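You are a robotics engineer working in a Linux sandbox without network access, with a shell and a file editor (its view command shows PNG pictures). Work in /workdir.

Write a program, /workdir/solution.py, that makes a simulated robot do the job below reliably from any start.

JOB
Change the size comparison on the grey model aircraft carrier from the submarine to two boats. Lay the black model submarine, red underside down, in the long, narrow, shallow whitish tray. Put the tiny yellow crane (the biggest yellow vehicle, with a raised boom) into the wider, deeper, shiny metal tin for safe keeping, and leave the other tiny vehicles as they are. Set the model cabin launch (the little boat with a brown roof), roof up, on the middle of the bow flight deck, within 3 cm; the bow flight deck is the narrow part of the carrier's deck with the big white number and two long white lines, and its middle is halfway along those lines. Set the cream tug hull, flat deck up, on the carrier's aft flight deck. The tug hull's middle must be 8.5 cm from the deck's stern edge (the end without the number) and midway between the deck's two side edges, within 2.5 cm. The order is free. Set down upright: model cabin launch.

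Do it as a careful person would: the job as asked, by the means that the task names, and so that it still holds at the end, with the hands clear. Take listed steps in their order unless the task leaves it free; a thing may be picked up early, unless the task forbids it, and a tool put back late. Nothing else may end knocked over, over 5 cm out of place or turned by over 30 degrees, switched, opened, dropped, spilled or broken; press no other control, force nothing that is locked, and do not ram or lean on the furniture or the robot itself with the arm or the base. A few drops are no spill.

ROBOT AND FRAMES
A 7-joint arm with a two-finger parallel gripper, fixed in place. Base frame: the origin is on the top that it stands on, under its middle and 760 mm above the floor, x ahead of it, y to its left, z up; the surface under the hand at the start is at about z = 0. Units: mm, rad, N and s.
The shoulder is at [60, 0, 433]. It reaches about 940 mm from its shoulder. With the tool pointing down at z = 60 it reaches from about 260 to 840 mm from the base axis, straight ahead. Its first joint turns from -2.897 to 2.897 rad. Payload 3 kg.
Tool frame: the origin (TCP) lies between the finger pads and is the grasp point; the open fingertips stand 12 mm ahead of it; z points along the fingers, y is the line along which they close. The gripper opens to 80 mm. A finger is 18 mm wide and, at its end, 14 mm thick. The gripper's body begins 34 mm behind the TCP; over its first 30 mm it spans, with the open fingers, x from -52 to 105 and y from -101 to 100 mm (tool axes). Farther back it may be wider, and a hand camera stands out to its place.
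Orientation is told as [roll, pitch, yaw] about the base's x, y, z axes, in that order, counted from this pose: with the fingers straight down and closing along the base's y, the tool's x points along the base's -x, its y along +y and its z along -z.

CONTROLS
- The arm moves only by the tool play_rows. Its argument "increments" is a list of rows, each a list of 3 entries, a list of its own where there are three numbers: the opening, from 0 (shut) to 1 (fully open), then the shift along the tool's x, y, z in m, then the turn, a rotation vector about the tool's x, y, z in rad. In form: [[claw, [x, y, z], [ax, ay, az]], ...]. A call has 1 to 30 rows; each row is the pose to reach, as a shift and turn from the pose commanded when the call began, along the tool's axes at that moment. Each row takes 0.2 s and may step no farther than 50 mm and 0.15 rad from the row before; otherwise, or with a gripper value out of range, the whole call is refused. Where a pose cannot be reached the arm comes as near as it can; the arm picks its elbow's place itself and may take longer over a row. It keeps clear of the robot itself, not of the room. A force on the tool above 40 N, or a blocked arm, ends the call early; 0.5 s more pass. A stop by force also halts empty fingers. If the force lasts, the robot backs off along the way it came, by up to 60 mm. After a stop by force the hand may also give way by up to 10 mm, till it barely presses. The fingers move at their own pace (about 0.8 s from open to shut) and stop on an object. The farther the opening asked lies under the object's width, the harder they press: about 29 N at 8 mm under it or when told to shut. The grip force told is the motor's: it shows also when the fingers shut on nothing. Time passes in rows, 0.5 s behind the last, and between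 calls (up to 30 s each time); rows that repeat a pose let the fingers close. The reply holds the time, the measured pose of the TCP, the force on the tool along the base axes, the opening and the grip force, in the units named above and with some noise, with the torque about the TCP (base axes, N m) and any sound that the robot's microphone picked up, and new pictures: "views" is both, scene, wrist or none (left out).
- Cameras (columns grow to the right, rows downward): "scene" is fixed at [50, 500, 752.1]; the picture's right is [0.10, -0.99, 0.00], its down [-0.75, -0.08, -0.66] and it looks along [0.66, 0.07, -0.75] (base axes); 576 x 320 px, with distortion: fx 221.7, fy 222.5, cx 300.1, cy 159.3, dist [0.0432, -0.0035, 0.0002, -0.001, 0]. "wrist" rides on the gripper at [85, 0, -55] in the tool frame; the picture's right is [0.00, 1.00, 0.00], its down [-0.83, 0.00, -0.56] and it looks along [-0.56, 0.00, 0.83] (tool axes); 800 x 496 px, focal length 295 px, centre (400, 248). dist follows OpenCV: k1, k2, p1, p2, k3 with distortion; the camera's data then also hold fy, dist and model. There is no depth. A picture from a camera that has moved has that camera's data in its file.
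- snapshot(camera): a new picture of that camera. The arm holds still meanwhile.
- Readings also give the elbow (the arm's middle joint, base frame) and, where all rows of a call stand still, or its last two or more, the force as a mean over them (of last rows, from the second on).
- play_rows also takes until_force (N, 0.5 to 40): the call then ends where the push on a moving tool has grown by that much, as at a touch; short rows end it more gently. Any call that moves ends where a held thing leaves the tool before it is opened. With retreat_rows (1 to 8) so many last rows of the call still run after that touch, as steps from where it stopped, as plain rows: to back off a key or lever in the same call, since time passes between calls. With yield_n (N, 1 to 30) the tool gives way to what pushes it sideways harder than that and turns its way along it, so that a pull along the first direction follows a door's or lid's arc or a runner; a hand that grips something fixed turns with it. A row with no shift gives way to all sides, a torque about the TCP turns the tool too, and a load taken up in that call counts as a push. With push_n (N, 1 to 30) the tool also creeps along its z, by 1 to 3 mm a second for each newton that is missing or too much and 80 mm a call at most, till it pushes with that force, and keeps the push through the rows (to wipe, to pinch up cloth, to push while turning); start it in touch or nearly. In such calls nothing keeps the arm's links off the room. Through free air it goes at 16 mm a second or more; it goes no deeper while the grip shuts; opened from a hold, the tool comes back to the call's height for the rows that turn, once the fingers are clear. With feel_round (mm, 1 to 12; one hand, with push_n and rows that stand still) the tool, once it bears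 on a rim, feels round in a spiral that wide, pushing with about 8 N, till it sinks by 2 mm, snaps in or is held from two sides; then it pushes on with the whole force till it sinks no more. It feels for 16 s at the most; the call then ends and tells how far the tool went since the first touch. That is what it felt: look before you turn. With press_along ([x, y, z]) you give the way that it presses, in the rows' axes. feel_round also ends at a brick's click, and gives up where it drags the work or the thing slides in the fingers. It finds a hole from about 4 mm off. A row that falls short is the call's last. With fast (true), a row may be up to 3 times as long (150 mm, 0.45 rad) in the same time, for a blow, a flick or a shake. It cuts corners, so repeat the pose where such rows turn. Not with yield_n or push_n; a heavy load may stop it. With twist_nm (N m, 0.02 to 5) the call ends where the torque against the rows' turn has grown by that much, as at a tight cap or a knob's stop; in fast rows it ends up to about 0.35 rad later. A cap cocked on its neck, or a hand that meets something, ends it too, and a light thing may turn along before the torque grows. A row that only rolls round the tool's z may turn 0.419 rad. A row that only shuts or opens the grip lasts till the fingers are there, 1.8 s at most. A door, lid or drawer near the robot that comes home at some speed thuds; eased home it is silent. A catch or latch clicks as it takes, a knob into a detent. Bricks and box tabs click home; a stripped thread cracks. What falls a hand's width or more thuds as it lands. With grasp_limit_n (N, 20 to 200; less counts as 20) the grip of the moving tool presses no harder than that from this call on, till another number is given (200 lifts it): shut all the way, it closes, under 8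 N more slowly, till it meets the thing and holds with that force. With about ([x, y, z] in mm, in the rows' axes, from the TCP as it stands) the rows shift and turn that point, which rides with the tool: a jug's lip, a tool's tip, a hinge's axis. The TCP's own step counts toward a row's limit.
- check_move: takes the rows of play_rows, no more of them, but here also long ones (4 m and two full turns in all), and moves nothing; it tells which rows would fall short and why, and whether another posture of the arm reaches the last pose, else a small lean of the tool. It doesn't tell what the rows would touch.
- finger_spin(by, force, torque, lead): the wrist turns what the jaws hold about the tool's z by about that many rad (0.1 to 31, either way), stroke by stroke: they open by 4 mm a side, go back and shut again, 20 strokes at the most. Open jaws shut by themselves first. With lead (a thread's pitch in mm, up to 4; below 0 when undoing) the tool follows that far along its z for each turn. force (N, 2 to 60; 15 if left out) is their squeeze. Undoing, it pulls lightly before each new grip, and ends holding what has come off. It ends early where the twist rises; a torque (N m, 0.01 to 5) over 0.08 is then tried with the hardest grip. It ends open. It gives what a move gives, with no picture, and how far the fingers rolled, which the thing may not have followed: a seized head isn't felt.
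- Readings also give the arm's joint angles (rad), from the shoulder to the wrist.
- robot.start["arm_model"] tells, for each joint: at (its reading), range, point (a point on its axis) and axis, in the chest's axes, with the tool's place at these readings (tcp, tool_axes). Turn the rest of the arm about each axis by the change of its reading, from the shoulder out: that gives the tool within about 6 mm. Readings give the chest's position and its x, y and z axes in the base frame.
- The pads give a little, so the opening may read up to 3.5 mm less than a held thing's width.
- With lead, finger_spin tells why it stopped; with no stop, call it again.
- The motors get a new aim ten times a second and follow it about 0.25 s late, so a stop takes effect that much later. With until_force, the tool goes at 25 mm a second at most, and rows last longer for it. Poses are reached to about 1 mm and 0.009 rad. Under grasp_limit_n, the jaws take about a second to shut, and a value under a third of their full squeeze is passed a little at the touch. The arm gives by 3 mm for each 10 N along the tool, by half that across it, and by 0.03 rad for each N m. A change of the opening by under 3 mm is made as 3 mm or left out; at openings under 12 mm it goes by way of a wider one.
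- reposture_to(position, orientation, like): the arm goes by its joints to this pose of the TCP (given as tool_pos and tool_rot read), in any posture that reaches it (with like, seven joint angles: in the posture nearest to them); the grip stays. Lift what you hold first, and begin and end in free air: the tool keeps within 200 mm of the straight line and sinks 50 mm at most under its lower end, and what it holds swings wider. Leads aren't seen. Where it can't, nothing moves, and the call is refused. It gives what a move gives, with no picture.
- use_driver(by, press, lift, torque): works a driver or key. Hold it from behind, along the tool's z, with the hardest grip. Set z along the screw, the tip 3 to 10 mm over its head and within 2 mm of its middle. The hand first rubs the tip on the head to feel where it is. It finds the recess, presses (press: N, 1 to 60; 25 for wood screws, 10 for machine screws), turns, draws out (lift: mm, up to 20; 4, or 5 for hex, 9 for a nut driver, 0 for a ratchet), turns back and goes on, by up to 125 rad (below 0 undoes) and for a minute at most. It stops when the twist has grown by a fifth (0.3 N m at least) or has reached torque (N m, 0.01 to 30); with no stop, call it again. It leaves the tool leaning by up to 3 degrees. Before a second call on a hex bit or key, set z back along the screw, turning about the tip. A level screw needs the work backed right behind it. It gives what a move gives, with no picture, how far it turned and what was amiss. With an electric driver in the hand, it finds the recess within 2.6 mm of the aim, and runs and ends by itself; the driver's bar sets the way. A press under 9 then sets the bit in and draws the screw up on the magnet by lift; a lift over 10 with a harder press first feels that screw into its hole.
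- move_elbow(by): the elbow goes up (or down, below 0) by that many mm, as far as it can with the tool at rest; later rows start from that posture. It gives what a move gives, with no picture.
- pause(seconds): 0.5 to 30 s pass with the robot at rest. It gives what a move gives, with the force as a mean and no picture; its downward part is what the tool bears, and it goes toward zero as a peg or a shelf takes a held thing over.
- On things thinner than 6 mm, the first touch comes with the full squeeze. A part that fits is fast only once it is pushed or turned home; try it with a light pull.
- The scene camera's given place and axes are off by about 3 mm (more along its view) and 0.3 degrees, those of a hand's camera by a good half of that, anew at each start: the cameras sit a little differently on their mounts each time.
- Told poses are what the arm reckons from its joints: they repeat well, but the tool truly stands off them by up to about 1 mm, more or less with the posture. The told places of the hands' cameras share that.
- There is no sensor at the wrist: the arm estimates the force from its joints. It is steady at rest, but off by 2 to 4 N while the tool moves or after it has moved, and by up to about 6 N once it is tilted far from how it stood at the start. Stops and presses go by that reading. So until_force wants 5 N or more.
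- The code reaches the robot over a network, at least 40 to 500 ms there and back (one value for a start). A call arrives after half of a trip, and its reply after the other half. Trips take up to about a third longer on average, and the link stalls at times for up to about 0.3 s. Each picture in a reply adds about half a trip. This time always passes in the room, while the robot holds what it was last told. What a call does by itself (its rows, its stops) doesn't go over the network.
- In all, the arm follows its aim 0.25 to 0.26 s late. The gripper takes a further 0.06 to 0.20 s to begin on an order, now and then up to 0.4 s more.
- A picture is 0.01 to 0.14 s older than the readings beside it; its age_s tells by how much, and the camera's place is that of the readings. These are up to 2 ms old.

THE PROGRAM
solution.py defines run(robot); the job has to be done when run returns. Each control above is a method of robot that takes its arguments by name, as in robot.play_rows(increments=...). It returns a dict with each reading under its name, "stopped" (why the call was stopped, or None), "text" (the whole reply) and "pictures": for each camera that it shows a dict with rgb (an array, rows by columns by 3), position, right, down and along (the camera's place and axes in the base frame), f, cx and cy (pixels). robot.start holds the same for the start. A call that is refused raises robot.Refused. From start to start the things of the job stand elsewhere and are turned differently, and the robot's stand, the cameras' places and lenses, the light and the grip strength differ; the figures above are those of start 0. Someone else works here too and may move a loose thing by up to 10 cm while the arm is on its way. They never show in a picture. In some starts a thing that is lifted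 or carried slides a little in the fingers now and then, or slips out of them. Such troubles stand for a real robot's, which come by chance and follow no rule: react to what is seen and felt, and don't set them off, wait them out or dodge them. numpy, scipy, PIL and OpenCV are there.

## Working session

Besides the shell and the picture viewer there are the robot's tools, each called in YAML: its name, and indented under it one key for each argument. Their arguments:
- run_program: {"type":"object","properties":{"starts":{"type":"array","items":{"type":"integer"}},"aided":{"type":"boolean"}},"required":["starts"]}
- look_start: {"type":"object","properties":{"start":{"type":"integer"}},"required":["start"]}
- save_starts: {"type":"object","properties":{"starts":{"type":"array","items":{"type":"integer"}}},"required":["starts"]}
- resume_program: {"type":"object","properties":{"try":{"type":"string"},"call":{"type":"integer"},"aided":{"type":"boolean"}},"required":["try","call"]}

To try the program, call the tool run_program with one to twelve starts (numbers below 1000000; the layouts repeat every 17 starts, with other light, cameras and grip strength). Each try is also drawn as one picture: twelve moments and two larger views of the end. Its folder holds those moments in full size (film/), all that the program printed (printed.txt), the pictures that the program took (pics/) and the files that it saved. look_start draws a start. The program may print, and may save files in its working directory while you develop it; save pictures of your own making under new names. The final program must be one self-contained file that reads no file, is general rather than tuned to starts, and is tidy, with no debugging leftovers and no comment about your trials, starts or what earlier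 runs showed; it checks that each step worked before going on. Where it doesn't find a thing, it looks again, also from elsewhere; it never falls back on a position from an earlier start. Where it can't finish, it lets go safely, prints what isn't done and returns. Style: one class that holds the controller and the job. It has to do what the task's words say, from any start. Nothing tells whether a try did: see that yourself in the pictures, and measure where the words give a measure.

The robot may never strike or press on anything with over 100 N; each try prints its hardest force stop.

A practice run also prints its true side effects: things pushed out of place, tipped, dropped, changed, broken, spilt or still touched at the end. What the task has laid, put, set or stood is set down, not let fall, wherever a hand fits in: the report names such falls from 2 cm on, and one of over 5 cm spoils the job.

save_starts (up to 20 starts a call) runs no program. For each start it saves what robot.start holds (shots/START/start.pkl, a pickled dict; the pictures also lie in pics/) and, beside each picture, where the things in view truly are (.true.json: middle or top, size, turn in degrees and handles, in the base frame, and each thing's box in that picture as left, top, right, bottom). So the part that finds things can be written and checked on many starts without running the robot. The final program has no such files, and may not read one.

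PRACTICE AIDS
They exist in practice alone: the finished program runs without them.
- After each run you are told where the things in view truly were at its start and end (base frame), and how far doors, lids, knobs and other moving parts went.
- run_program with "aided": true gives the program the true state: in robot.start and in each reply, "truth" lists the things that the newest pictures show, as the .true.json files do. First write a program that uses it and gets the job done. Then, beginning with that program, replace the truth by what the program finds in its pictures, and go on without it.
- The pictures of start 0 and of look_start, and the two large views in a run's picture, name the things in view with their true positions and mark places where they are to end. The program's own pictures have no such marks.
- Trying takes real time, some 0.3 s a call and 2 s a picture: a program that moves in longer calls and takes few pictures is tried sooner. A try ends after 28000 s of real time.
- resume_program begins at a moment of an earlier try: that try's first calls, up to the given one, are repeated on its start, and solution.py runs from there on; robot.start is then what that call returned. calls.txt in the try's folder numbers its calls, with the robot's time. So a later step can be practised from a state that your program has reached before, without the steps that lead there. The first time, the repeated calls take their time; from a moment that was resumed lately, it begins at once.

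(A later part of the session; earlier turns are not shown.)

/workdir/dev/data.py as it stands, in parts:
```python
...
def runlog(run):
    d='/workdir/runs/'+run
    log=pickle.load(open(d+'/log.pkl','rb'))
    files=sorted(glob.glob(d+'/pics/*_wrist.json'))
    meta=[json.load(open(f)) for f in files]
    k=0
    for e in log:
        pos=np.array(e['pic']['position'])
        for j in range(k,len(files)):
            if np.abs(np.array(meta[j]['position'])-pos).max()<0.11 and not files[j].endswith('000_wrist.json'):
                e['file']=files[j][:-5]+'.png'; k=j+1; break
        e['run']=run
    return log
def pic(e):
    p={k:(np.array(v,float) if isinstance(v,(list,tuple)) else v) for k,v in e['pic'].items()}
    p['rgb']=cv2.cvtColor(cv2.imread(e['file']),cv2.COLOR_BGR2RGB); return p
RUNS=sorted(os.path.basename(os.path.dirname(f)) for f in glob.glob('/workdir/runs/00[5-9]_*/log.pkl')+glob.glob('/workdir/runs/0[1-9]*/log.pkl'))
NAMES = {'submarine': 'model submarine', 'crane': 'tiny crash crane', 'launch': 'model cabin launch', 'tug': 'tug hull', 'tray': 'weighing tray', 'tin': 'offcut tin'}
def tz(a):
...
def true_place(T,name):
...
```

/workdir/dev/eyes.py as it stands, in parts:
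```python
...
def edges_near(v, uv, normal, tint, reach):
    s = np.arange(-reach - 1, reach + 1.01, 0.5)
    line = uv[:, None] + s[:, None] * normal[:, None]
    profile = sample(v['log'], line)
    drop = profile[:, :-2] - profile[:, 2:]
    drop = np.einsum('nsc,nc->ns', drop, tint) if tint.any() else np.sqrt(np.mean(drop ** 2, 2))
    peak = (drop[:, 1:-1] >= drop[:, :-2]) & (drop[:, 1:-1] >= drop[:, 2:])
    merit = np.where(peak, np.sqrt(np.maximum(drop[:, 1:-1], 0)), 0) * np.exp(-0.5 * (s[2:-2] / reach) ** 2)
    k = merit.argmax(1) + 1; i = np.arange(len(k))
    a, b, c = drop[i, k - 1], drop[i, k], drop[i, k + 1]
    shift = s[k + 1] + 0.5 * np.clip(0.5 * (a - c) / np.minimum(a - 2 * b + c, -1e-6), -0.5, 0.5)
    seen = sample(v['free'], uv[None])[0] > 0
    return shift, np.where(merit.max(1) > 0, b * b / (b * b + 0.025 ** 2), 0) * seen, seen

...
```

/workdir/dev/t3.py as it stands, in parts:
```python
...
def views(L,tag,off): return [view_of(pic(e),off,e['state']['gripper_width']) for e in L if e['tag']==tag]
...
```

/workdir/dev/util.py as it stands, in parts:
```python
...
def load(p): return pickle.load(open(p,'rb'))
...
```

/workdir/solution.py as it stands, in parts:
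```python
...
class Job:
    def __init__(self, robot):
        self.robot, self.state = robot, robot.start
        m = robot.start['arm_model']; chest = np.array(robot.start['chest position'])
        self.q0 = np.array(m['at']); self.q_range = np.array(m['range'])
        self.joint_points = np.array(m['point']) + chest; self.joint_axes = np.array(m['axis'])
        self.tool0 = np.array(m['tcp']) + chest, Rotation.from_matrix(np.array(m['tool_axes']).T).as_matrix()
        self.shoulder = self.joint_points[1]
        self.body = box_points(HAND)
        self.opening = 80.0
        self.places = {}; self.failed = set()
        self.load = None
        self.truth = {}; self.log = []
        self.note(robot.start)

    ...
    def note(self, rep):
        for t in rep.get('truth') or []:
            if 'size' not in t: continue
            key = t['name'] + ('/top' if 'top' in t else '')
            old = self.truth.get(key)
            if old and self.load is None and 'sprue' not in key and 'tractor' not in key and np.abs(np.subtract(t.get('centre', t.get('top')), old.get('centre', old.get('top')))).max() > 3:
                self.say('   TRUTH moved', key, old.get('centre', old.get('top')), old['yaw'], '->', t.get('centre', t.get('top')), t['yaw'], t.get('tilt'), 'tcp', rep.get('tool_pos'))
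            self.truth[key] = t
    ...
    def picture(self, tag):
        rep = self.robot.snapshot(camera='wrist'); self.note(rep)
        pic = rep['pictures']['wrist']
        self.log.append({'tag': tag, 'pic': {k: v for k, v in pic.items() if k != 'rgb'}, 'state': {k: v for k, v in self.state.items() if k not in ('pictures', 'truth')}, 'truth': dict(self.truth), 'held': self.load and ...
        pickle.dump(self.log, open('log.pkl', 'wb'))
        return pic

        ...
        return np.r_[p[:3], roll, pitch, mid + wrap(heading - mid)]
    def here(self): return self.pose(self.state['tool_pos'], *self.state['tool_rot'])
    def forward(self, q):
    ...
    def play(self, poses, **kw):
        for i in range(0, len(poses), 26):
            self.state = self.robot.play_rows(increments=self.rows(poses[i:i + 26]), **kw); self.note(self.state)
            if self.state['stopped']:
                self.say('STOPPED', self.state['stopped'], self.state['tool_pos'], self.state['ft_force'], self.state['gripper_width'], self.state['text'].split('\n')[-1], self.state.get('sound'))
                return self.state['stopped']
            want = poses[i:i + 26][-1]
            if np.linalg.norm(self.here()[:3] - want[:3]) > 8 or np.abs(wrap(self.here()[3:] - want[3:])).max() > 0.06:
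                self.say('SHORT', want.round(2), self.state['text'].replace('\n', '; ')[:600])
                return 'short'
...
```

View /tmp/a.png

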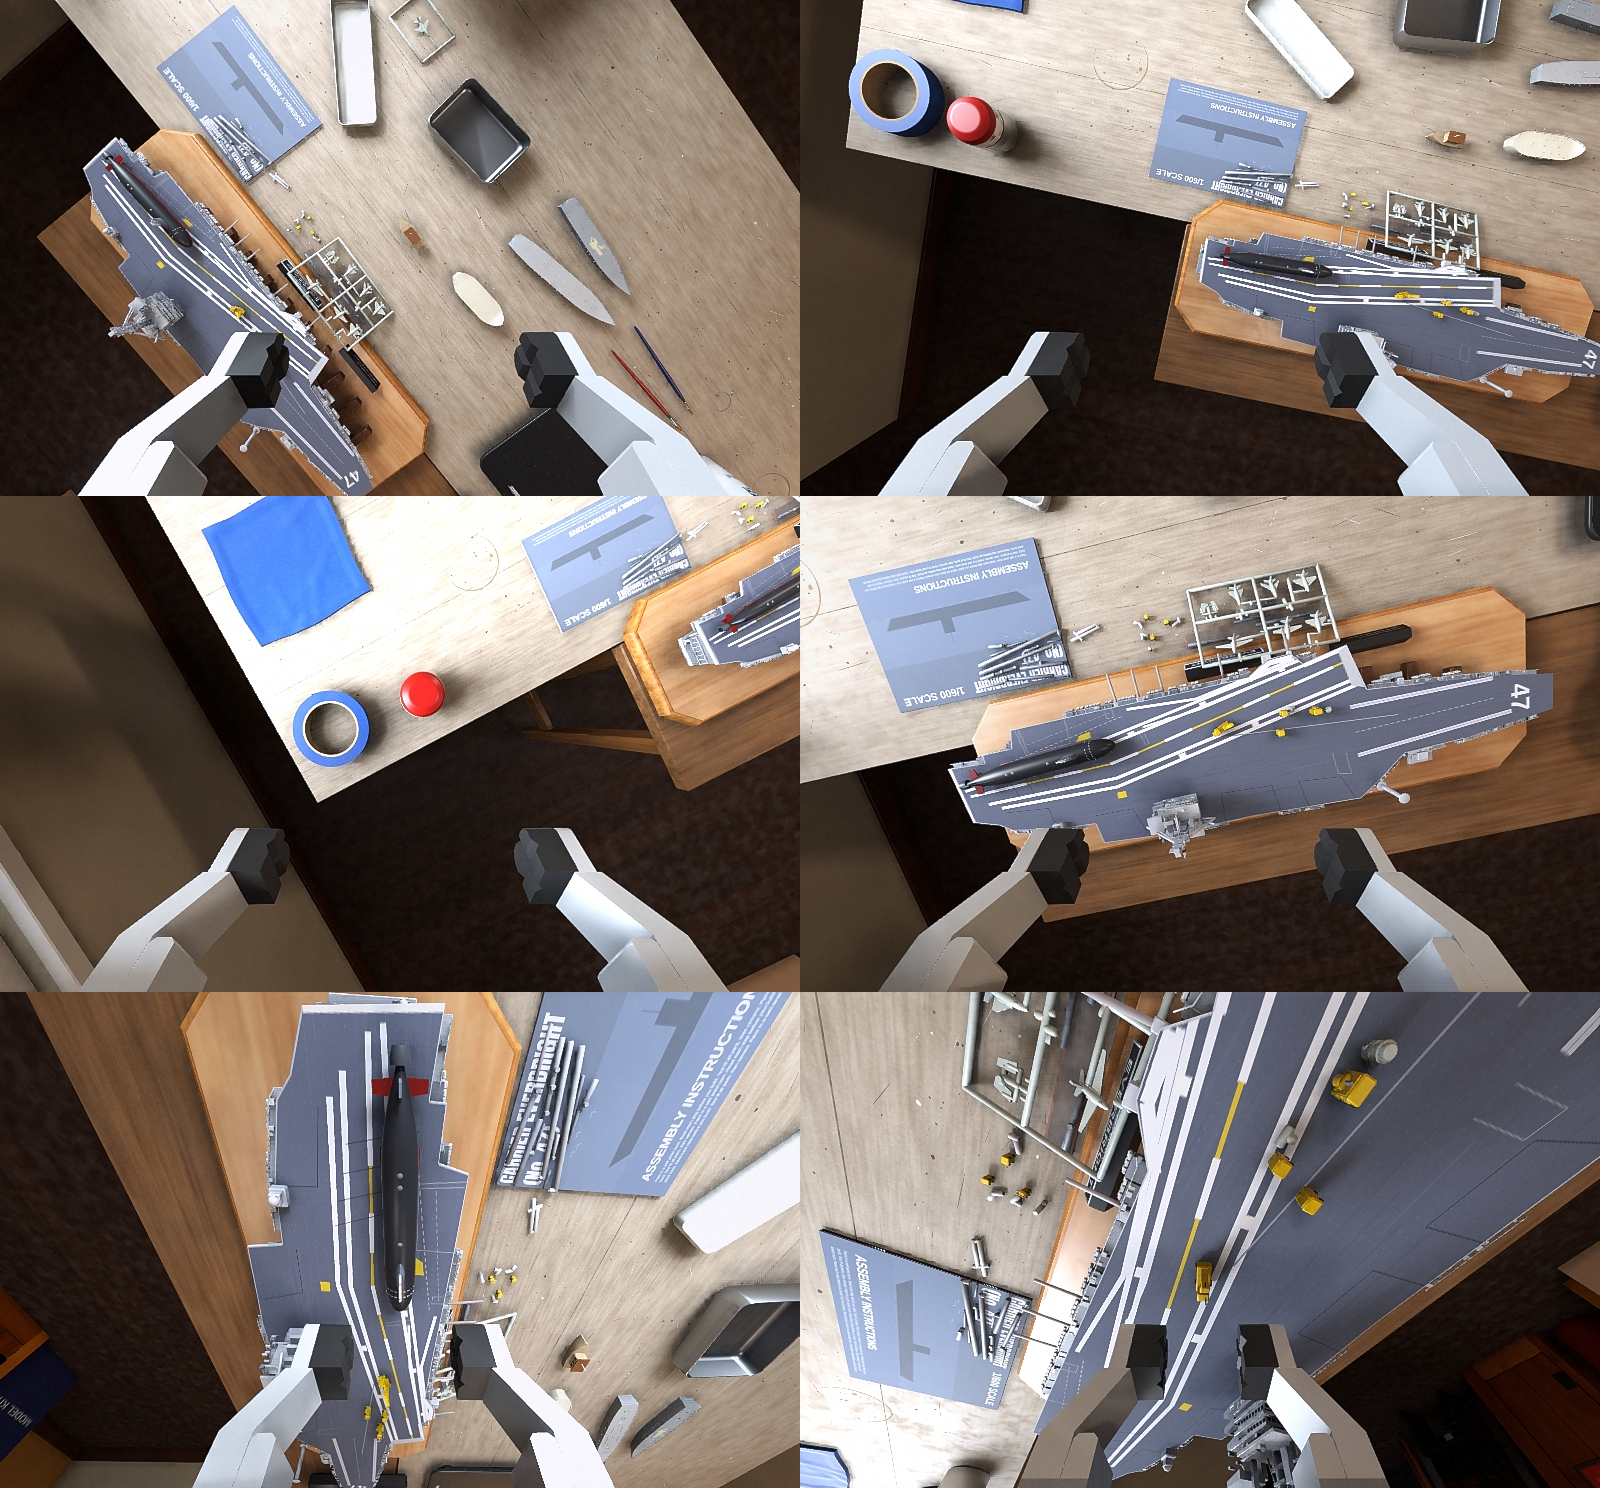

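```bash
mkdir -p /workdir/dev && cd /workdir/dev && cat > final.py <<'E'
"""Changes the size comparison on a model aircraft carrier.

The submarine goes into the tray, the crane into the tin, the launch onto the bow deck and the tug hull onto the aft
deck. All things are found in the wrist camera's pictures, by models of their outlines and colours.

Units are mm, rad and N. A thing's place is [x, y, z of its underside, heading]; the carrier's z is that of its deck.
A tool pose is [x, y, z, roll, pitch, heading].
"""
from collections import namedtuple
from types import SimpleNamespace

import cv2
import numpy as np
from numpy.linalg import norm
from scipy.ndimage import maximum_filter
from scipy.spatial.transform import Rotation


def wrap(angle):
    return (angle + np.pi) % (2 * np.pi) - np.pi


def turn_z(angle):
    c, s = np.cos(angle), np.sin(angle)
    return np.array([[c, -s, 0], [s, c, 0], [0, 0, 1.0]])


def placed(place, points):
    """Points given in a thing's own frame, in the base frame."""
    return np.asarray(points, float) @ turn_z(place[3]).T + place[:3]


def within(place, point):
    """A point of the base frame, in a thing's own frame."""
    return (point[:3] - place[:3]) @ turn_z(place[3])


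def attitude(pose):
    """The tool's axes, as columns."""
    return Rotation.from_euler('xyz', pose[3:]).as_matrix() * [-1, 1, -1]


def box(x0, x1, y0, y1, z0, z1):
    return np.array([[x, y, z] for x in (x0, x1) for y in (y0, y1) for z in (z0, z1)], float)


def skin(boxes, step):
    """Points all over the faces of boxes."""
    points = []
    for b in boxes:
        ticks = [np.linspace(lo, hi, int(np.ceil((hi - lo) / step)) + 1) for lo, hi in zip(b[0::2], b[1::2])]
        grid = np.stack(np.meshgrid(*ticks), -1).reshape(-1, 3)
        points.append(grid[((grid == b[0::2]) | (grid == b[1::2])).any(1)])
    return np.vstack(points)


def rim(half_length, half_width, radius, z):
    return np.array([[sx * (half_length - radius + radius * np.cos(a)), sy * (half_width - radius + radius * np.sin(a)), z]
                     for sx in (1, -1) for sy in (1, -1) for a in np.radians([0, 30, 60, 90])])


def stripe(x0, y0, x1, y1, width):
    side = np.array([y0 - y1, x1 - x0, 0]) / np.hypot(x1 - x0, y1 - y0) * width / 2
    return np.array([end + sign * side for end in ([x0, y0, 0], [x1, y1, 0]) for sign in (1, -1)])


TARGETS = {'submarine': 'tray', 'crane': 'tin', 'launch': 'carrier', 'tug': 'carrier'}
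UP = np.array([0, 0, 1.0, 0, 0, 0])

# The hand, in tool axes.
HAND = skin([(-21, 21, -101, 101, -60, -34), (-32, 32, -104, 104, -100, -60), (-53, -20, -17, 17, -78, -41),
             (68, 107, -15, 15, -80, -40), (30, 85, -7, 7, -105, -60), (-50, 50, -50, 50, -250, -100)], 6)
FINGER = skin([(-9, 9, 0, 14, -8, 12), (-10, 10, 4, 20, -20, -8), (-11, 11, 4, 27, -34, -20)], 3)
FINGER_SHADES = [box(-9, 10, -1, 16, -8, 13), np.vstack([box(-9, 10, 8, 17, -7, -6), box(-11, 12, 3, 29, -40, -22)])]
FINGER_SEAMS = [np.linspace((9, 49.45, 10), (9, 49.7, -4), 14), np.linspace((7, 48, -5.7), (-7, 48, -5.7), 14)]
FINGERTIP = 12.0
CAMERA_AT = np.array([85.0, 0.0, -55.0])
CAMERA_AXES = np.array([[0.0, 1.0, 0.0], [-0.827, 0.0, -0.562], [-0.562, 0.0, 0.827]])
CAMERA_PLUMB = 0.597  # the tool's pitch at which the camera looks straight down

# The things, each in its own frame with x toward the bow.
DECK_Z, FLOOR_Z, CLUTTER_Z = 82.0, 4.0, 32.0  # flight deck; inside of tray and tin; odds and ends on the bench
DECK = np.float32([(x, y, 0) for x, y in [
    (-279, 30), (-276, -28), (-250, -36), (-240, -43), (-200, -52), (-157, -54), (-155, -77), (103, -85), (148, -49),
    (285, -37), (285, -5), (267, -1), (120, 18), (106, 60), (58, 62), (18, 52), (-208, 52), (-213, 35), (-243, 30)]])
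DECK_LINES = [(102, 5.4, 229, 3.3, 3.8), (104, -41, 245, -30.1, 3.8), (-253, -12.2, -125, -13, 3.2),
              (-125, -13, 104, 28.9, 3.4), (-242, -18.7, -125, -21.7, 3.2), (-125, -21.3, 107, 23.5, 3.4),
              (-268, 0, -126, 1.3, 3), (-126, 1.3, 100, 46, 3), (-118, 21, 55, 49.4, 3.2),
              (-122, 26.6, -50, 38.3, 3.2), (-98, 48, -45, 44.3, 3), (-277.5, 30, -275, -27, 3)]
DECK_PATCHES = np.array([(-124, -31), (-143, 32)])  # yellow paint, not vehicles
DECK_GOALS = {'launch': np.array([173.0, -16.0, 0]),  # halfway along the two bow lines
              'tug': np.array([-276.0 + 85, -1.0, 0])}  # 85 mm from the stern edge, midway between the sides
HULL_RADIUS = 8.8
HULL = np.array([[x, r * np.cos(a), HULL_RADIUS + r * np.sin(a)] for a in np.arange(24) * np.pi / 12 for x, r in [
    (-68, 1), (-59, 3.2), (-49, 6), (-41, 7.8), (-32, 8.8), (55, 8.8), (63, 7.5), (70, 4.8), (75, 0.5)]])
TUG_EDGE = np.array([[x, side * y, z] for side in (1, -1) for x, y, z in [
    (-51, 5, 14), (-46, 9, 14), (-40, 13.5, 14), (-32, 16.8, 14), (-22, 18, 14), (20, 18, 14), (30, 16.8, 15),
    (40, 12.3, 17), (47, 6, 19), (50.5, 0, 20)]])

# Room that things take up: boxes as (x from, x to, y from, y to, top).
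SOLIDS = {
    'stand': [(-240, 143, -135, 222, 100)],
    'carrier': [(-275, 305, -125, 100, -52), (-283, 287, -88, 66, 0), (-110, 62, 60, 90, 0), (-94, -49, -68, -37, 38),
                (-94, -54, -60, -38, 52), (-100, -37, -55, -49, 56), (-84, -50, -55, -49, 72), (-74, -61, -57, -47, 88),
                (-70, -64, -70, -34, 80), (116, 128, -82, -71, 35), (-196, -184, -54, -43, 17)],
    'vehicle': [(-5, 14, -5, 5, 13)],
    'submarine': [(-75, 75, -9, 9, 18), (-64, -55, -12, 12, 22), (30, 49, -4, 4, 34)],
    'crane': [(-9, 10, -4, 4, 21)],
    'launch': [(-31, 31, -10, 10, 12), (-12, 12, -8, 8, 22), (-7, 7, -2, 2, 31)],
    'tug': [(-50, 50, -18, 18, 20)],
    'tray': [(-90, 90, -28, 28, 14)],
    'tin': [(-65, 65, -45, 45, 28)],
}

# Tints are weights of the logarithms of red, green and blue; 'any' stands for an edge of whatever colour.
TINTS = {'bright': (1 / 3, 1 / 3, 1 / 3), 'dark': (-1 / 3, -1 / 3, -1 / 3), 'blue': (-1, 0, 1), 'red': (1, -1, 0),
         'yellow': (0.3, 0.7, -1), 'any': (0, 0, 0)}
OUTLINES = {
    'deck': [('blue', DECK)],
    'carrier': [('bright', stripe(*line)) for line in DECK_LINES],
    'tray': [('bright', rim(90, 28, 7, 14))],
    'tin': [('any', rim(65, 45, 10, 28))],
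    'tug': [('bright', TUG_EDGE)],
    'launch': [('red', box(-12, 12, -7.5, 7.5, 22, 22))],
    'submarine': [('dark', HULL), ('red', box(-63, -56, -12, 12, HULL_RADIUS, HULL_RADIUS))],
}
PAINT = {
    'submarine': [('dark', HULL[HULL[:, 2] > HULL_RADIUS - 0.01]), ('red', HULL[HULL[:, 2] < HULL_RADIUS + 0.01]),
                  ('dark', box(30, 43, -1.8, 1.8, 17.6, 25)), ('bright', box(30.5, 41, -0.8, 0.8, 25, 34))],
    'crane': [('yellow', box(-7, 7, -3, 3, 1, 5)), ('yellow', box(-9.5, -3, -2.4, 2.4, 4, 9)),
              ('yellow', box(1, 6, -2, 2, 5, 13)),
              ('yellow', np.vstack([box(3.5, 7, -1.6, 1.6, 13, 13), box(7.5, 9.5, -1.4, 1.4, 20, 20)]))],
}

# How to look for a thing: from how far, with what grain of the search, and the least scores that count as
# having found it anew and as having seen it again where it was.
Sight = namedtuple('Sight', 'distance grain found seen')
SIGHTS = {'carrier': Sight(300, 7, 0.55, 0.5), 'tray': Sight(240, 2, 0.55, 0.4), 'tin': Sight(240, 2, 0.55, 0.4),
          'submarine': Sight(210, 2, 0.5, 0.4), 'crane': Sight(190, 0.7, 0.5, 0.4),
          'launch': Sight(220, 1.8, 0.6, 0.45), 'tug': Sight(230, 2.5, 0.66, 0.4)}

# Ways to take a thing: where along it, turned by how much, the fingertips' height, the opening, and how unwelcome.
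Grip = namedtuple('Grip', 'along turn tip opening cost')
GRIPS = {
    'submarine': [Grip(along, 0, 4.5, opening, cost + extra) for opening, extra in ((34, 0), (26, 14))
                  for along, cost in ((6, 0), (-16, 6), (18, 6), (-26, 16), (-36, 30))],
    'crane': [Grip(-1, turn, tip, 19 * abs(np.sin(turn)) + 7 * abs(np.cos(turn)) + slack,
                   4 * abs(turn) + 18 * abs(np.sin(2 * turn)) + extra)
              for turn in np.radians(np.arange(-75, 91, 15))
              for tip, slack, extra in ((2.5, 16, 0), (2.5, 7, 14), (8, 7, 40))],
    'launch': [Grip(0, 0, 2.5, 36, 0), Grip(0, 0, 2.5, 29, 8), Grip(-10, 0, 2.5, 29, 16), Grip(10, 0, 2.5, 29, 16),
               Grip(0, np.pi / 2, 15.5, 34, 60)],
    'tug': [Grip(along, 0, 2.5, opening, cost + extra) for opening, extra in ((54, 0), (45, 10))
            for along, cost in ((0, 0), (-14, 6), (12, 6))],
}
WIDTHS = {'submarine': (13, 21), 'crane': (2, 23), 'launch': (14, 26), 'tug': (30, 39)}
PITCHES = np.radians([0, 10, -10, 18, -18, 25, -25, 30, 35, 40, 45, 50])


class CarrierJob:
    """Controls the arm and does the job. RuntimeError tells of a step to try anew, LookupError of a thing not found."""

    def __init__(self, robot):
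        self.robot = robot
        self.state = robot.start
        model, chest = robot.start['arm_model'], np.array(robot.start['chest position'])
        self.joints_at, self.joint_range = np.array(model['at']), np.array(model['range'])
        self.joint_points, self.joint_axes = np.array(model['point']) + chest, np.array(model['axis'])
        self.tool_at = np.array(model['tcp']) + chest
        self.tool_axes = Rotation.from_matrix(np.array(model['tool_axes']).T).as_matrix()
        self.centre = self.joint_points[1, :2]
        self.opening = 80.0
        self.camera_offset = np.zeros(3)
        self.overview = []
        self.view = None
        self.places = {'stand': np.zeros(4)}
        self.vehicles = []
        self.submarine_roll = 0.0
        self.load = None
        self.blocked_grips = set()

    # ------------------------------------------------------------------------------------------ the arm's reach

    def azimuth(self, point):
        return np.arctan2(point[1] - self.centre[1], point[0] - self.centre[0])

    def pose(self, point, roll, pitch, heading):
        """A tool pose with its heading counted within the wrist's range, so that turns go the possible way round."""
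        middle = self.azimuth(point) + np.pi / 4
        return np.r_[point[:3], roll, pitch, middle + wrap(heading - middle)]

    def here(self):
        return self.pose(self.state['tool_pos'], *self.state['tool_rot'])

    def forward(self, joints):
        """The tool's position and axes, and the joints' points and axes, at these joint angles."""
        turn, shift, points, axes = np.eye(3), np.zeros(3), [], []
        turns = Rotation.from_rotvec(self.joint_axes * (joints - self.joints_at)[:, None]).as_matrix()
        for point, axis, own in zip(self.joint_points, self.joint_axes, turns):
            points.append(turn @ point + shift)
            axes.append(turn @ axis)
            shift, turn = shift + turn @ (point - own @ point), turn @ own
        return turn @ self.tool_at + shift, turn @ self.tool_axes, np.array(points), np.array(axes)

    def posture(self, pose, swivel=0.0):
        """Joint angles that reach a pose with the elbow up, or None."""
        azimuth, wanted, moving = self.azimuth(pose), attitude(pose), [0, 1, 3, 4, 5, 6]
        joints = np.array([azimuth - 0.6 * swivel, 0.6, swivel, 1.8, 0, 0.7, azimuth - pose[5]])
        for _ in range(25):
            tool, turn, points, axes = self.forward(joints)
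            error = np.r_[pose[:3] - tool, 300 * Rotation.from_matrix(wanted @ turn.T).as_rotvec()]
            if norm(error) < 1:
                return joints
            slope = np.vstack([np.cross(axes, tool - points).T, 300 * axes.T])[:, moving]
            step = np.linalg.solve(slope.T @ slope + 60 * np.eye(6), slope.T @ error)
            joints[moving] += step * min(1, 0.4 / np.abs(step).max())
        return None

    def strain(self, pose):
        """A cost that grows as a pose brings the joints near their limits; infinite where it is out of reach."""
        least = np.inf
        for swivel in (0.0, 0.7, -0.7):
            joints = self.posture(pose, swivel)
            if joints is not None:
                room = np.minimum(joints - self.joint_range[:, 0], self.joint_range[:, 1] - joints)
                room[3:5] = min(room[3] + 0.15, joints[3] - 0.72), 1.5 - abs(joints[4])
                if room.min() > 0:
                    least = min(least, 150 * np.sum(np.maximum(0.3 - room, 0) ** 1.5) + 6 * abs(swivel))
            if least < 8 or (joints is None and norm(pose[:2] - self.centre) > 600):
                break
        return least

    # ------------------------------------------------------------------------------------------ the room

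    def relief(self, margin, without=(), ground=0.0):
        """A height map of the known things, each grown by a margin, in cells of 2 mm."""
        things = [(name, place) for name, place in self.places.items() if name not in without]
        things += [('vehicle', place) for place in self.vehicles]
        solids = [(place[2] + solid[4], place, solid) for name, place in things for solid in SOLIDS[name]]
        relief = np.full((1100, 1100), ground, np.float32)
        for top, place, (x0, x1, y0, y1, _) in sorted(solids, key=lambda solid: solid[0]):
            corners = placed(place, box(x0 - margin, x1 + margin, y0 - margin, y1 + margin, 0, 0)[[0, 2, 6, 4]])
            cv2.fillConvexPoly(relief, np.int32(np.round((corners[:, :2] + 1100) * 8)), float(max(top, ground)), shift=4)
        return relief

    @staticmethod
    def heights(relief, points):
        cells = np.clip(np.round((points[:, :2] + 1100) / 2).astype(int), 0, 1099)
        return relief[cells[:, 1], cells[:, 0]]

    def clearance(self, relief, pose, points):
        """How far the tool may sink from a pose until one of these points of it meets the relief."""
        points = points @ attitude(pose).T + pose[:3]
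        return np.min(points[:, 2] - self.heights(relief, points))

    @staticmethod
    def fingers(opening):
        one = FINGER + [0, opening / 2, 0]
        return np.vstack([one, one * [1, -1, 1]])

    def covers(self, name, point):
        """Whether a point lies over the base of a known thing."""
        if name not in self.places:
            return False
        x, y, _ = within(self.places[name], point)
        x0, x1, y0, y1, _ = SOLIDS[name][0]
        return x0 < x < x1 and y0 < y < y1

    def support(self, point):
        """The height of the deck, the bench or a floor at a point; not a number on the carrier's plinth."""
        if self.covers('carrier', point):
            on_deck = cv2.pointPolygonTest(DECK[:, :2].copy(), within(self.places['carrier'], point)[:2].tolist(), True)
            return DECK_Z if on_deck > -3 else np.nan
        return FLOOR_Z if self.covers('tray', point) or self.covers('tin', point) else 0.0

    def sweep(self, corners):
        """Close poses from corner to corner, in arcs round the arm's base."""
        polar = np.array([np.r_[self.azimuth(pose), norm(pose[:2] - self.centre), pose[2:]] for pose in corners])
        legs = np.diff(corners, axis=0)
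        along = np.r_[0, np.cumsum(np.maximum(norm(legs[:, :2], axis=1) / 10, norm(legs[:, 3:], axis=1) / 0.06) + 1e-6)]
        at = np.linspace(0, along[-1], int(along[-1]) + 2)
        path = np.stack([np.interp(at, along, column) for column in polar.T], 1)
        path[:, :2] = self.centre + path[:, 1:2] * np.c_[np.cos(path[:, 0]), np.sin(path[:, 0])]
        return path

    def drawn_in(self, pose, lean):
        """A pose moved to the arm's easy reach, with a share of its lean."""
        out = pose[:2] - self.centre
        return np.r_[self.centre + out * np.clip(norm(out), 470, 600) / norm(out), pose[2], pose[3:5] * lean, pose[5]]

    def route(self, start, end, load):
        """A way between two poses that is easy on the joints and keeps just clear above all things."""
        relief = self.relief(12, [load.name] if load else [], CLUTTER_Z)
        points = np.vstack([HAND, self.fingers(max(self.opening, self.state['gripper_width'], 36))]
                           + ([load.points] if load else []))
        ways = []
        for extra, lean in ((0, None), (4, 1), (10, 0)):
            between = [] if lean is None else [self.drawn_in(start, lean), self.drawn_in(end, lean)]
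            path = self.sweep([start] + between + [end])
            z = path[:, 2]
            z += [max((12 if load else 25) - self.clearance(relief, pose, points), 0) for pose in path]
            i = 0
            while i < len(z) - 1:  # stretch the heights taut over their peaks
                j = i + 1 + np.argmax((z[i + 1:] - z[i]) / np.arange(1, len(z) - i))
                z[i:j + 1] = np.linspace(z[i], z[j], j - i + 1)
                i = j
            ways.append((extra + max([min(self.strain(pose), 100) for pose in path[3:-2:4]], default=0), path))
            if ways[-1][0] < 10:
                break
        return [start, *min(ways, key=lambda way: way[0])[1], end]

    # ------------------------------------------------------------------------------------------ motion

    @staticmethod
    def paced(corners, step):
        """One pose for each row along the corners, with a half step at both ends."""
        legs = np.diff(corners, axis=0)
        along = np.r_[0, np.cumsum(np.maximum(norm(legs[:, :3], axis=1) / step, norm(legs[:, 3:], axis=1) / 0.105) + 1e-9)]
        count = int(np.ceil(along[-1]))
        at = np.r_[np.arange(count) + 0.5, count] * along[-1] / count
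        return list(np.stack([np.interp(at, along, column) for column in np.transpose(corners)], 1))

    def rows(self, poses):
        now = self.here()
        axes, rows, turn = attitude(now), [], np.zeros(3)
        for pose in poses:
            short_way = Rotation.from_matrix(axes.T @ attitude(pose)).as_rotvec()
            long_way = short_way * (1 - 2 * np.pi / max(norm(short_way), 1e-6))
            turn = long_way if norm(long_way - turn) < norm(short_way - turn) - 1 else short_way
            rows.append([self.opening / 80, ((pose[:3] - now[:3]) @ axes / 1000).tolist(), turn.tolist()])
        return rows

    def in_reach(self, poses):
        some = np.unique(np.linspace(0, len(poses) - 1, 30).round().astype(int))
        return 'every row is in reach' in self.robot.check_move(increments=self.rows([poses[i] for i in some]))['text']

    def arrived(self, pose):
        off = self.here() - pose
        return norm(off[:3]) < 8 and np.abs(wrap(off[3:])).max() < 0.06

    def play(self, poses, **options):
        """Goes through the poses; tells whether it came to the last one without a stop."""
        for first in range(0, len(poses), 26):
            part = poses[first:first + 26]
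            self.state = self.robot.play_rows(increments=self.rows(part), **options)
            if self.load and not self.holds():
                name, self.load = self.load.name, None
                self.places[name] = np.r_[self.here()[:2], np.nan_to_num(self.support(self.here())), self.places[name][3]]
                raise RuntimeError('it slipped out of the fingers')
            if self.state['stopped'] or not self.arrived(part[-1]):
                return False
        return True

    def holds(self):
        return WIDTHS[self.load.name][0] / 2 < self.state['gripper_width'] and 'left the tool' not in str(self.state['stopped'])

    def shift(self, pose, step, **options):
        return self.play(self.paced([self.here(), pose], step), **options)

    def rise(self, height):
        return self.shift(self.here() + height * UP, 12)

    def travel(self, pose):
        if self.play(self.paced(self.route(self.here(), pose, self.load), 30 if self.load else 42)):
            return
        if not self.state['stopped'] and not self.load:
            self.unwind(pose)
        if not self.arrived(pose):
            raise RuntimeError('the arm did not get there')

    def unwind(self, pose):
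        """Comes to a pose by way of a change of posture, made high above all things."""
        self.rise(max(330 - self.here()[2], 0))
        above = pose + max(330 - pose[2], 0) * UP
        joints = self.posture(above)
        if joints is not None and self.here()[2] > 280:
            self.state = self.robot.reposture_to(position=above[:3].tolist(), orientation=wrap(above[3:]).tolist(),
                                                 like=joints.tolist())
            self.play(self.paced(self.route(self.here(), pose, None), 42))

    def set_opening(self, opening, **options):
        self.opening = min(opening, 80.0)
        self.state = self.robot.play_rows(increments=[[self.opening / 80, [0, 0, 0], [0, 0, 0]]] * 2, **options)

    # ------------------------------------------------------------------------------------------ pictures

    def snapshot(self):
        """A new view from the wrist camera: log colours, the camera's place, and the pixels that the hand leaves free."""
        picture = self.robot.snapshot(camera='wrist')['pictures']['wrist']
        axes = np.array([picture['right'], picture['down'], picture['along']], float)
        view = SimpleNamespace(log=cv2.GaussianBlur(np.log(np.float32(picture['rgb']) + 25), (0, 0), 0.7),
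                               eye=np.array(picture['position']) + axes.T @ CAMERA_AXES @ self.camera_offset,
                               axes=axes, f=picture['f'], middle=np.array([picture['cx'], picture['cy']]) - 0.5)
        free = np.zeros(view.log.shape[:2], np.uint8)
        free[2:-22, 2:-2] = 1
        shades = [(shade + [0, self.state['gripper_width'] / 2, 0]) * [1, side, 1]
                  for shade in FINGER_SHADES for side in (1, -1)]
        if self.load:
            shades.append(np.vstack([self.load.points + slide for slide in box(-3, 3, -2, 2, 0, 6)]))
        for shade in shades:
            pixels = self.project(self.from_tool(view, self.camera_offset), shade)
            cv2.fillConvexPoly(free, cv2.convexHull(np.int32(pixels.round())), 0)
        view.free = cv2.erode(free, np.ones((5, 5), np.uint8))
        self.view = view
        return view

    @staticmethod
    def from_tool(view, offset):
        """The same view in the tool's frame."""
        return SimpleNamespace(**{**vars(view), 'eye': CAMERA_AT + offset, 'axes': CAMERA_AXES})

    @staticmethod
    def project(view, points):
        rays = (points - view.eye) @ view.axes.T
        return rays[..., :2] / np.maximum(rays[..., 2:], 1.0) * view.f + view.middle

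    @staticmethod
    def sample(image, pixels):
        values = cv2.remap(image, np.float32(pixels).reshape(-1, *pixels.shape[-2:]), None, cv2.INTER_LINEAR)
        return values.reshape(pixels.shape[:-1] + image.shape[2:])

    def rectified(self, view, low, shape, grain, z):
        """The view's log colours and free pixels as seen from straight above, on the level z."""
        ys, xs = np.mgrid[:shape[0], :shape[1]] * grain
        pixels = np.float32(self.project(view, np.stack([xs + low[0], ys + low[1], np.full(shape, z)], -1)))
        log = cv2.GaussianBlur(view.log, (0, 0), max(0.5 * grain * view.f / max(view.eye[2] - z, 50), 0.3))
        free = cv2.remap(view.free, pixels, None, cv2.INTER_NEAREST)
        return cv2.remap(log, pixels, None, cv2.INTER_LINEAR), cv2.erode(free, np.ones((3, 3), np.uint8))

    def edges_near(self, view, pixels, normals, tints, reach):
        """How far along each normal the likeliest edge of that tint lies, and its strength from 0 to 1."""
        steps = np.arange(-reach - 1, reach + 1.01, 0.5)
        profile = self.sample(view.log, pixels[:, None] + steps[:, None] * normals[:, None])
        drop = profile[:, :-2] - profile[:, 2:]
        drop = np.einsum('nsc,nc->ns', drop, tints) if tints.any() else np.sqrt(np.mean(drop ** 2, 2))
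        peak = (drop[:, 1:-1] >= drop[:, :-2]) & (drop[:, 1:-1] >= drop[:, 2:])
        merit = peak * np.sqrt(np.maximum(drop[:, 1:-1], 0)) * np.exp(-0.5 * (steps[2:-2] / reach) ** 2)
        best = merit.argmax(1) + 1
        before, top, after = (drop[np.arange(len(best)), best + k] for k in (-1, 0, 1))
        between = np.clip(0.5 * (before - after) / np.minimum(before - 2 * top + after, -1e-6), -0.5, 0.5)
        return steps[best + 1] + 0.5 * between, (merit.max(1) > 0) * top ** 2 / (top ** 2 + 0.025 ** 2)

    @staticmethod
    def robust_step(slope, gaps, strength, reach):
        """The change of the unknowns that closes most of the gaps to the edges."""
        step = np.zeros(slope.shape[1])
        for scale in (1, 0.6, 0.35, 0.3):
            weight = strength / (1 + ((gaps - slope @ step) / (scale * reach)) ** 2) ** 2
            step = np.linalg.solve(slope.T @ (slope * weight[:, None]) + 0.02 * np.eye(len(step)), slope.T @ (weight * gaps))
        return step

    def camera_offset_in(self, view):
        """How far the camera sits off its told place, from the seams of the fully open fingers."""
        points = np.vstack([seam * [1, side, 1] for seam in FINGER_SEAMS for side in (1, -1)])
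        offset = np.zeros(3)
        for reach in (24, 12, 5, 3):
            own = self.from_tool(view, offset)
            pixels = self.project(own, points)
            runs = (pixels[13::14] - pixels[::14]) * [[1], [-1], [1], [-1]]
            normals = np.repeat(runs[:, ::-1] * [1, -1] / norm(runs, axis=1)[:, None], 14, 0)
            gaps, strength = self.edges_near(own, pixels, normals, np.tile(TINTS['dark'], (len(points), 1)), reach)
            slope = np.stack([((self.project(own, points - nudge) - pixels) * normals).sum(1) * 10
                              for nudge in 0.1 * np.eye(3)], 1)
            offset += self.robust_step(slope, gaps, strength, reach)
        return offset

    # ------------------------------------------------------------------------------------------ models in pictures

    def outline(self, parts, place, view, gap):
        """Points along the parts' outlines in a view, with their outward normals in pixels and their tints."""
        found = []
        for tint, corners in parts:
            pixels = np.float32(self.project(view, placed(place, corners)))
            order = np.arange(len(DECK)) if corners is DECK else cv2.convexHull(pixels, returnPoints=False)[:, 0]
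            if cv2.contourArea(pixels[order], oriented=True) < 0:
                order = order[::-1]
            order = np.r_[order, order[0]]
            runs = np.diff(pixels[order], axis=0)
            lengths = norm(runs, axis=1) + 1e-6
            along = np.r_[0, np.cumsum(lengths)]
            count = int(np.clip(along[-1] / gap, 12, 400))
            at = (np.arange(count) + 0.5) * along[-1] / count
            side = np.searchsorted(along, at) - 1
            points = np.stack([np.interp(at, along, column) for column in corners[order].T], 1)
            found.append(np.c_[points, runs[side, ::-1] * [1, -1] / lengths[side, None], np.tile(TINTS[tint], (count, 1))])
        return np.split(np.vstack(found), [3, 5], axis=1)

    def fit_outline(self, parts, place, views, reaches):
        """Moves an outline onto the edges in the views; gives its place and the share of it that lies on edges."""
        nudges = np.array([[1, 0, 0, 0], [0, 1, 0, 0], [0, 0, 0, 0.02]])
        for reach in reaches:
            measures = []
            for view in views:
                points, normals, tints = self.outline(parts, place, view, 3)
                pixels = self.project(view, placed(place, points))
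                slope = [((self.project(view, placed(place + 0.1 * nudge, points)) - pixels) * normals).sum(1) * 10
                         for nudge in nudges]
                measures.append([*slope, *self.edges_near(view, pixels, normals, tints, reach), self.sample(view.free, pixels)])
            *slope, gaps, strength, seen = np.hstack(measures)
            slope = np.transpose(slope)
            step = self.robust_step(slope, gaps, strength * seen, reach)
            place = place + step @ nudges
        on_edge = strength * seen * np.exp(-0.5 * ((gaps - slope @ step) / 0.8) ** 2)
        return place, on_edge.sum() / max(seen.sum(), min(0.5 * len(seen) / len(views), 150))

    def outline_peaks(self, name, views, low, high, z):
        """Rough places on the level z where a thing's outline runs along edges, with their scores."""
        grain, two_sided = SIGHTS[name].grain, name in ('tray', 'tin')
        above = SimpleNamespace(eye=np.array([0, 0, 1e5]), axes=np.diag([1.0, 1.0, -1.0]), f=1e5 / grain, middle=0)
        points, normals, tints = self.outline(OUTLINES['deck' if name == 'carrier' else name][:1], np.zeros(4), above, 1)
        shape = tuple(np.ceil((high - low) / grain).astype(int)[::-1])
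        field, seen = np.zeros(shape, np.complex64), np.zeros(shape, np.float32)
        for view in views:
            log, free = self.rectified(view, low, shape, grain, z + np.median(points[:, 2]))
            dy, dx = np.gradient(cv2.GaussianBlur(log, (0, 0), 0.7), axis=(0, 1))
            if two_sided:  # squaring doubles the angle, so that the side of an edge doesn't count
                edges = np.mean((dx + 1j * dy) ** 2, 2)
                field += free * edges / (np.abs(edges) + 0.04 ** 2)
            else:
                edges = -(dx + 1j * dy) @ tints[0]
                field += free * edges / np.hypot(np.abs(edges), 0.04)
            seen += free
        field /= np.maximum(seen, 1)
        radius = int(norm(points[:, :2], axis=1).max() / grain) + 2
        span = np.pi if name in ('tray', 'tin', 'launch') else 2 * np.pi
        best, headings = np.zeros(shape, np.float32), np.zeros(shape)
        for heading in np.linspace(0, span, int(span * radius / 2) + 4, endpoint=False):
            turn = turn_z(heading)[:2, :2]
            cells = np.round(points[:, :2] @ turn.T / grain).astype(int) + radius
            kernel = np.zeros((2 * radius + 1,) * 2, np.complex64)
            np.add.at(kernel, (cells[:, 1], cells[:, 0]), (normals @ turn.T @ [1, 1j]) ** (1 + two_sided) / len(points))
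            score = sum(cv2.filter2D(part(field).copy(), -1, part(kernel).copy(), borderType=cv2.BORDER_CONSTANT)
                        for part in (np.real, np.imag))
            headings[score > best] = heading
            best = np.maximum(best, score)
        ys, xs = np.nonzero((best == maximum_filter(best, 7)) & (best > 0.25))
        return [(best[y, x], np.array([low[0] + x * grain, low[1] + y * grain, z, headings[y, x]])) for y, x in zip(ys, xs)]

    def yellow_spots(self, view, low, high, z):
        """Places of small yellow things on the level z."""
        grain = SIGHTS['crane'].grain
        log, free = self.rectified(view, low, tuple(((high - low) / grain).astype(int)[::-1]), grain, z + 6)
        yellow, red = log @ np.float32(TINTS['yellow']), log @ np.float32(TINTS['red'])
        mask = cv2.morphologyEx(np.uint8((yellow > 0.5) & (red < 0.3 * yellow) & (free > 0)), cv2.MORPH_OPEN, np.ones((5, 5)))
        _, _, stats, middles = cv2.connectedComponentsWithStats(mask)
        return [np.r_[low + middle * grain, z, 0] for middle, area in zip(middles[1:], stats[1:, 4] * grain ** 2)
                if 15 < area < 600]

    def paint_match(self, name, place, view):
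        """A function of place and roll: the area in mm2 where the thing's colours match the view, net, and its share."""
        half = 75 if name == 'submarine' else 20
        corners = self.project(view, placed(place, box(-half, half, -26, 26, 0, 34)))
        low = np.floor(corners.min(0))
        size = np.int32(2 * np.clip(corners.max(0) - low, 4, 500)).tolist()
        log, free = (cv2.warpAffine(image, np.c_[2 * np.eye(2), -2 * low], size) for image in (view.log, view.free))
        if not free.any():
            return lambda *_: (0.0, 0.0)
        if name == 'crane':
            yellow = log @ np.float32(TINTS['yellow'])
            fits = {'yellow': np.tanh((yellow - np.median(yellow[free > 0]) - 0.45) / 0.2)}
        else:
            axis = placed(place, np.linspace((-30, 0, HULL_RADIUS), (25, 0, HULL_RADIUS), 20))
            hull = np.median(self.sample(view.log, self.project(view, axis)), 0)
            red = np.tanh((log @ np.float32(TINTS['red']) - min(hull @ TINTS['red'], 0.1) - 0.22) / 0.1)
            dark = np.tanh(((log - hull) @ np.float32(TINTS['dark']) + 0.45) / 0.15)
            fits = {'red': red, 'dark': np.minimum(dark, -red), 'bright': np.minimum(-dark, 0.5)}
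        layers = np.stack([0 * free, *fits.values()]) * free
        pixel_area = (norm(view.eye - place[:3]) / view.f / 2) ** 2
        pivot = np.array([0, 0, HULL_RADIUS])

        def match(at, roll=0.0):
            turn = Rotation.from_euler('x', roll).as_matrix()
            parts = [(tint, placed(at, (points - pivot) @ turn.T + pivot)) for tint, points in PAINT[name]]
            label = np.zeros(free.shape, np.uint8)
            for tint, points in sorted(parts, key=lambda part: -norm(part[1].mean(0) - view.eye)):
                hull_pixels = cv2.convexHull(np.int32(np.round((self.project(view, points) - low) * 32)))
                cv2.fillConvexPoly(label, hull_pixels, 1 + list(fits).index(tint), shift=4)
            ys, xs = np.nonzero(label)
            area = layers[label[ys, xs], ys, xs].sum() * pixel_area
            return area, area / max(free[ys, xs].sum() * pixel_area, 4 * half)
        return match

    def fit_crane(self, place, view):
        """Shifts and turns the crane's model until it covers the most yellow."""
        match = self.paint_match('crane', place, view)
        best = match(place)
        for size in (1, 0.5, 0.25):
            for _ in range(8):
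                tries = [place + sign * size * step for step in np.diag([2, 2, 0, 0.3])[[0, 1, 3]] for sign in (1, -1)]
                result, nearby = max(((match(at), at) for at in tries), key=lambda found: found[0])
                if result <= best:
                    break
                best, place = result, nearby
        return place, best[1]

    def measure_roll(self, place, view):
        """The submarine's roll, from its sail and its red underside, and how well its colours match at that roll."""
        match = self.paint_match('submarine', place, view)
        (_, share), roll = max((match(place, roll), roll) for roll in np.radians(np.arange(-128, 129, 4)))
        return roll, share

    def refine(self, name, place, views):
        """The best place for a thing near a guess, and its score from 0 to 1."""
        if name == 'crane':
            return self.fit_crane(place, views[0])
        place, score = self.fit_outline(OUTLINES[name], place, views, (3, 2, 2) if name == 'carrier' else (6, 4, 3, 2, 2))
        if name == 'submarine':
            view = min(views, key=lambda view: norm(view.eye - place[:3]))
            score = (score + self.measure_roll(place, view)[1]) / 2
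        return place, score

    def variants(self, name, place, views):
        """Guesses to refine for one rough place: other headings, or for the carrier's many lines other offsets."""
        if name == 'carrier':
            place, _ = self.fit_outline(OUTLINES['deck'], place, views, (10, 6, 3, 2))
            return [np.r_[placed(place, [0, side, 0]), place[3] + turn] for side in (-8, -4, 0, 4, 8) for turn in (-0.02, 0, 0.02)]
        count = {'crane': 6, 'submarine': 2, 'tug': 2}.get(name, 1)
        return [place + [0, 0, 0, turn] for turn in np.arange(count) * 2 * np.pi / count]

    def search(self, name, views, middle, half):
        """Places round a middle where a thing may be, as (score, place) with the best first."""
        size = np.abs(SOLIDS[name][0][:2]).max()
        low, high = middle[:2] - half - size, middle[:2] + half + size
        rough = []
        for z in {'carrier': [DECK_Z], 'tray': [0.0], 'tin': [0.0]}.get(name, [0.0, DECK_Z]):
            if name == 'crane':
                peaks = [(None, spot, [view]) for view in views for spot in self.yellow_spots(view, low, high, z)]
            else:
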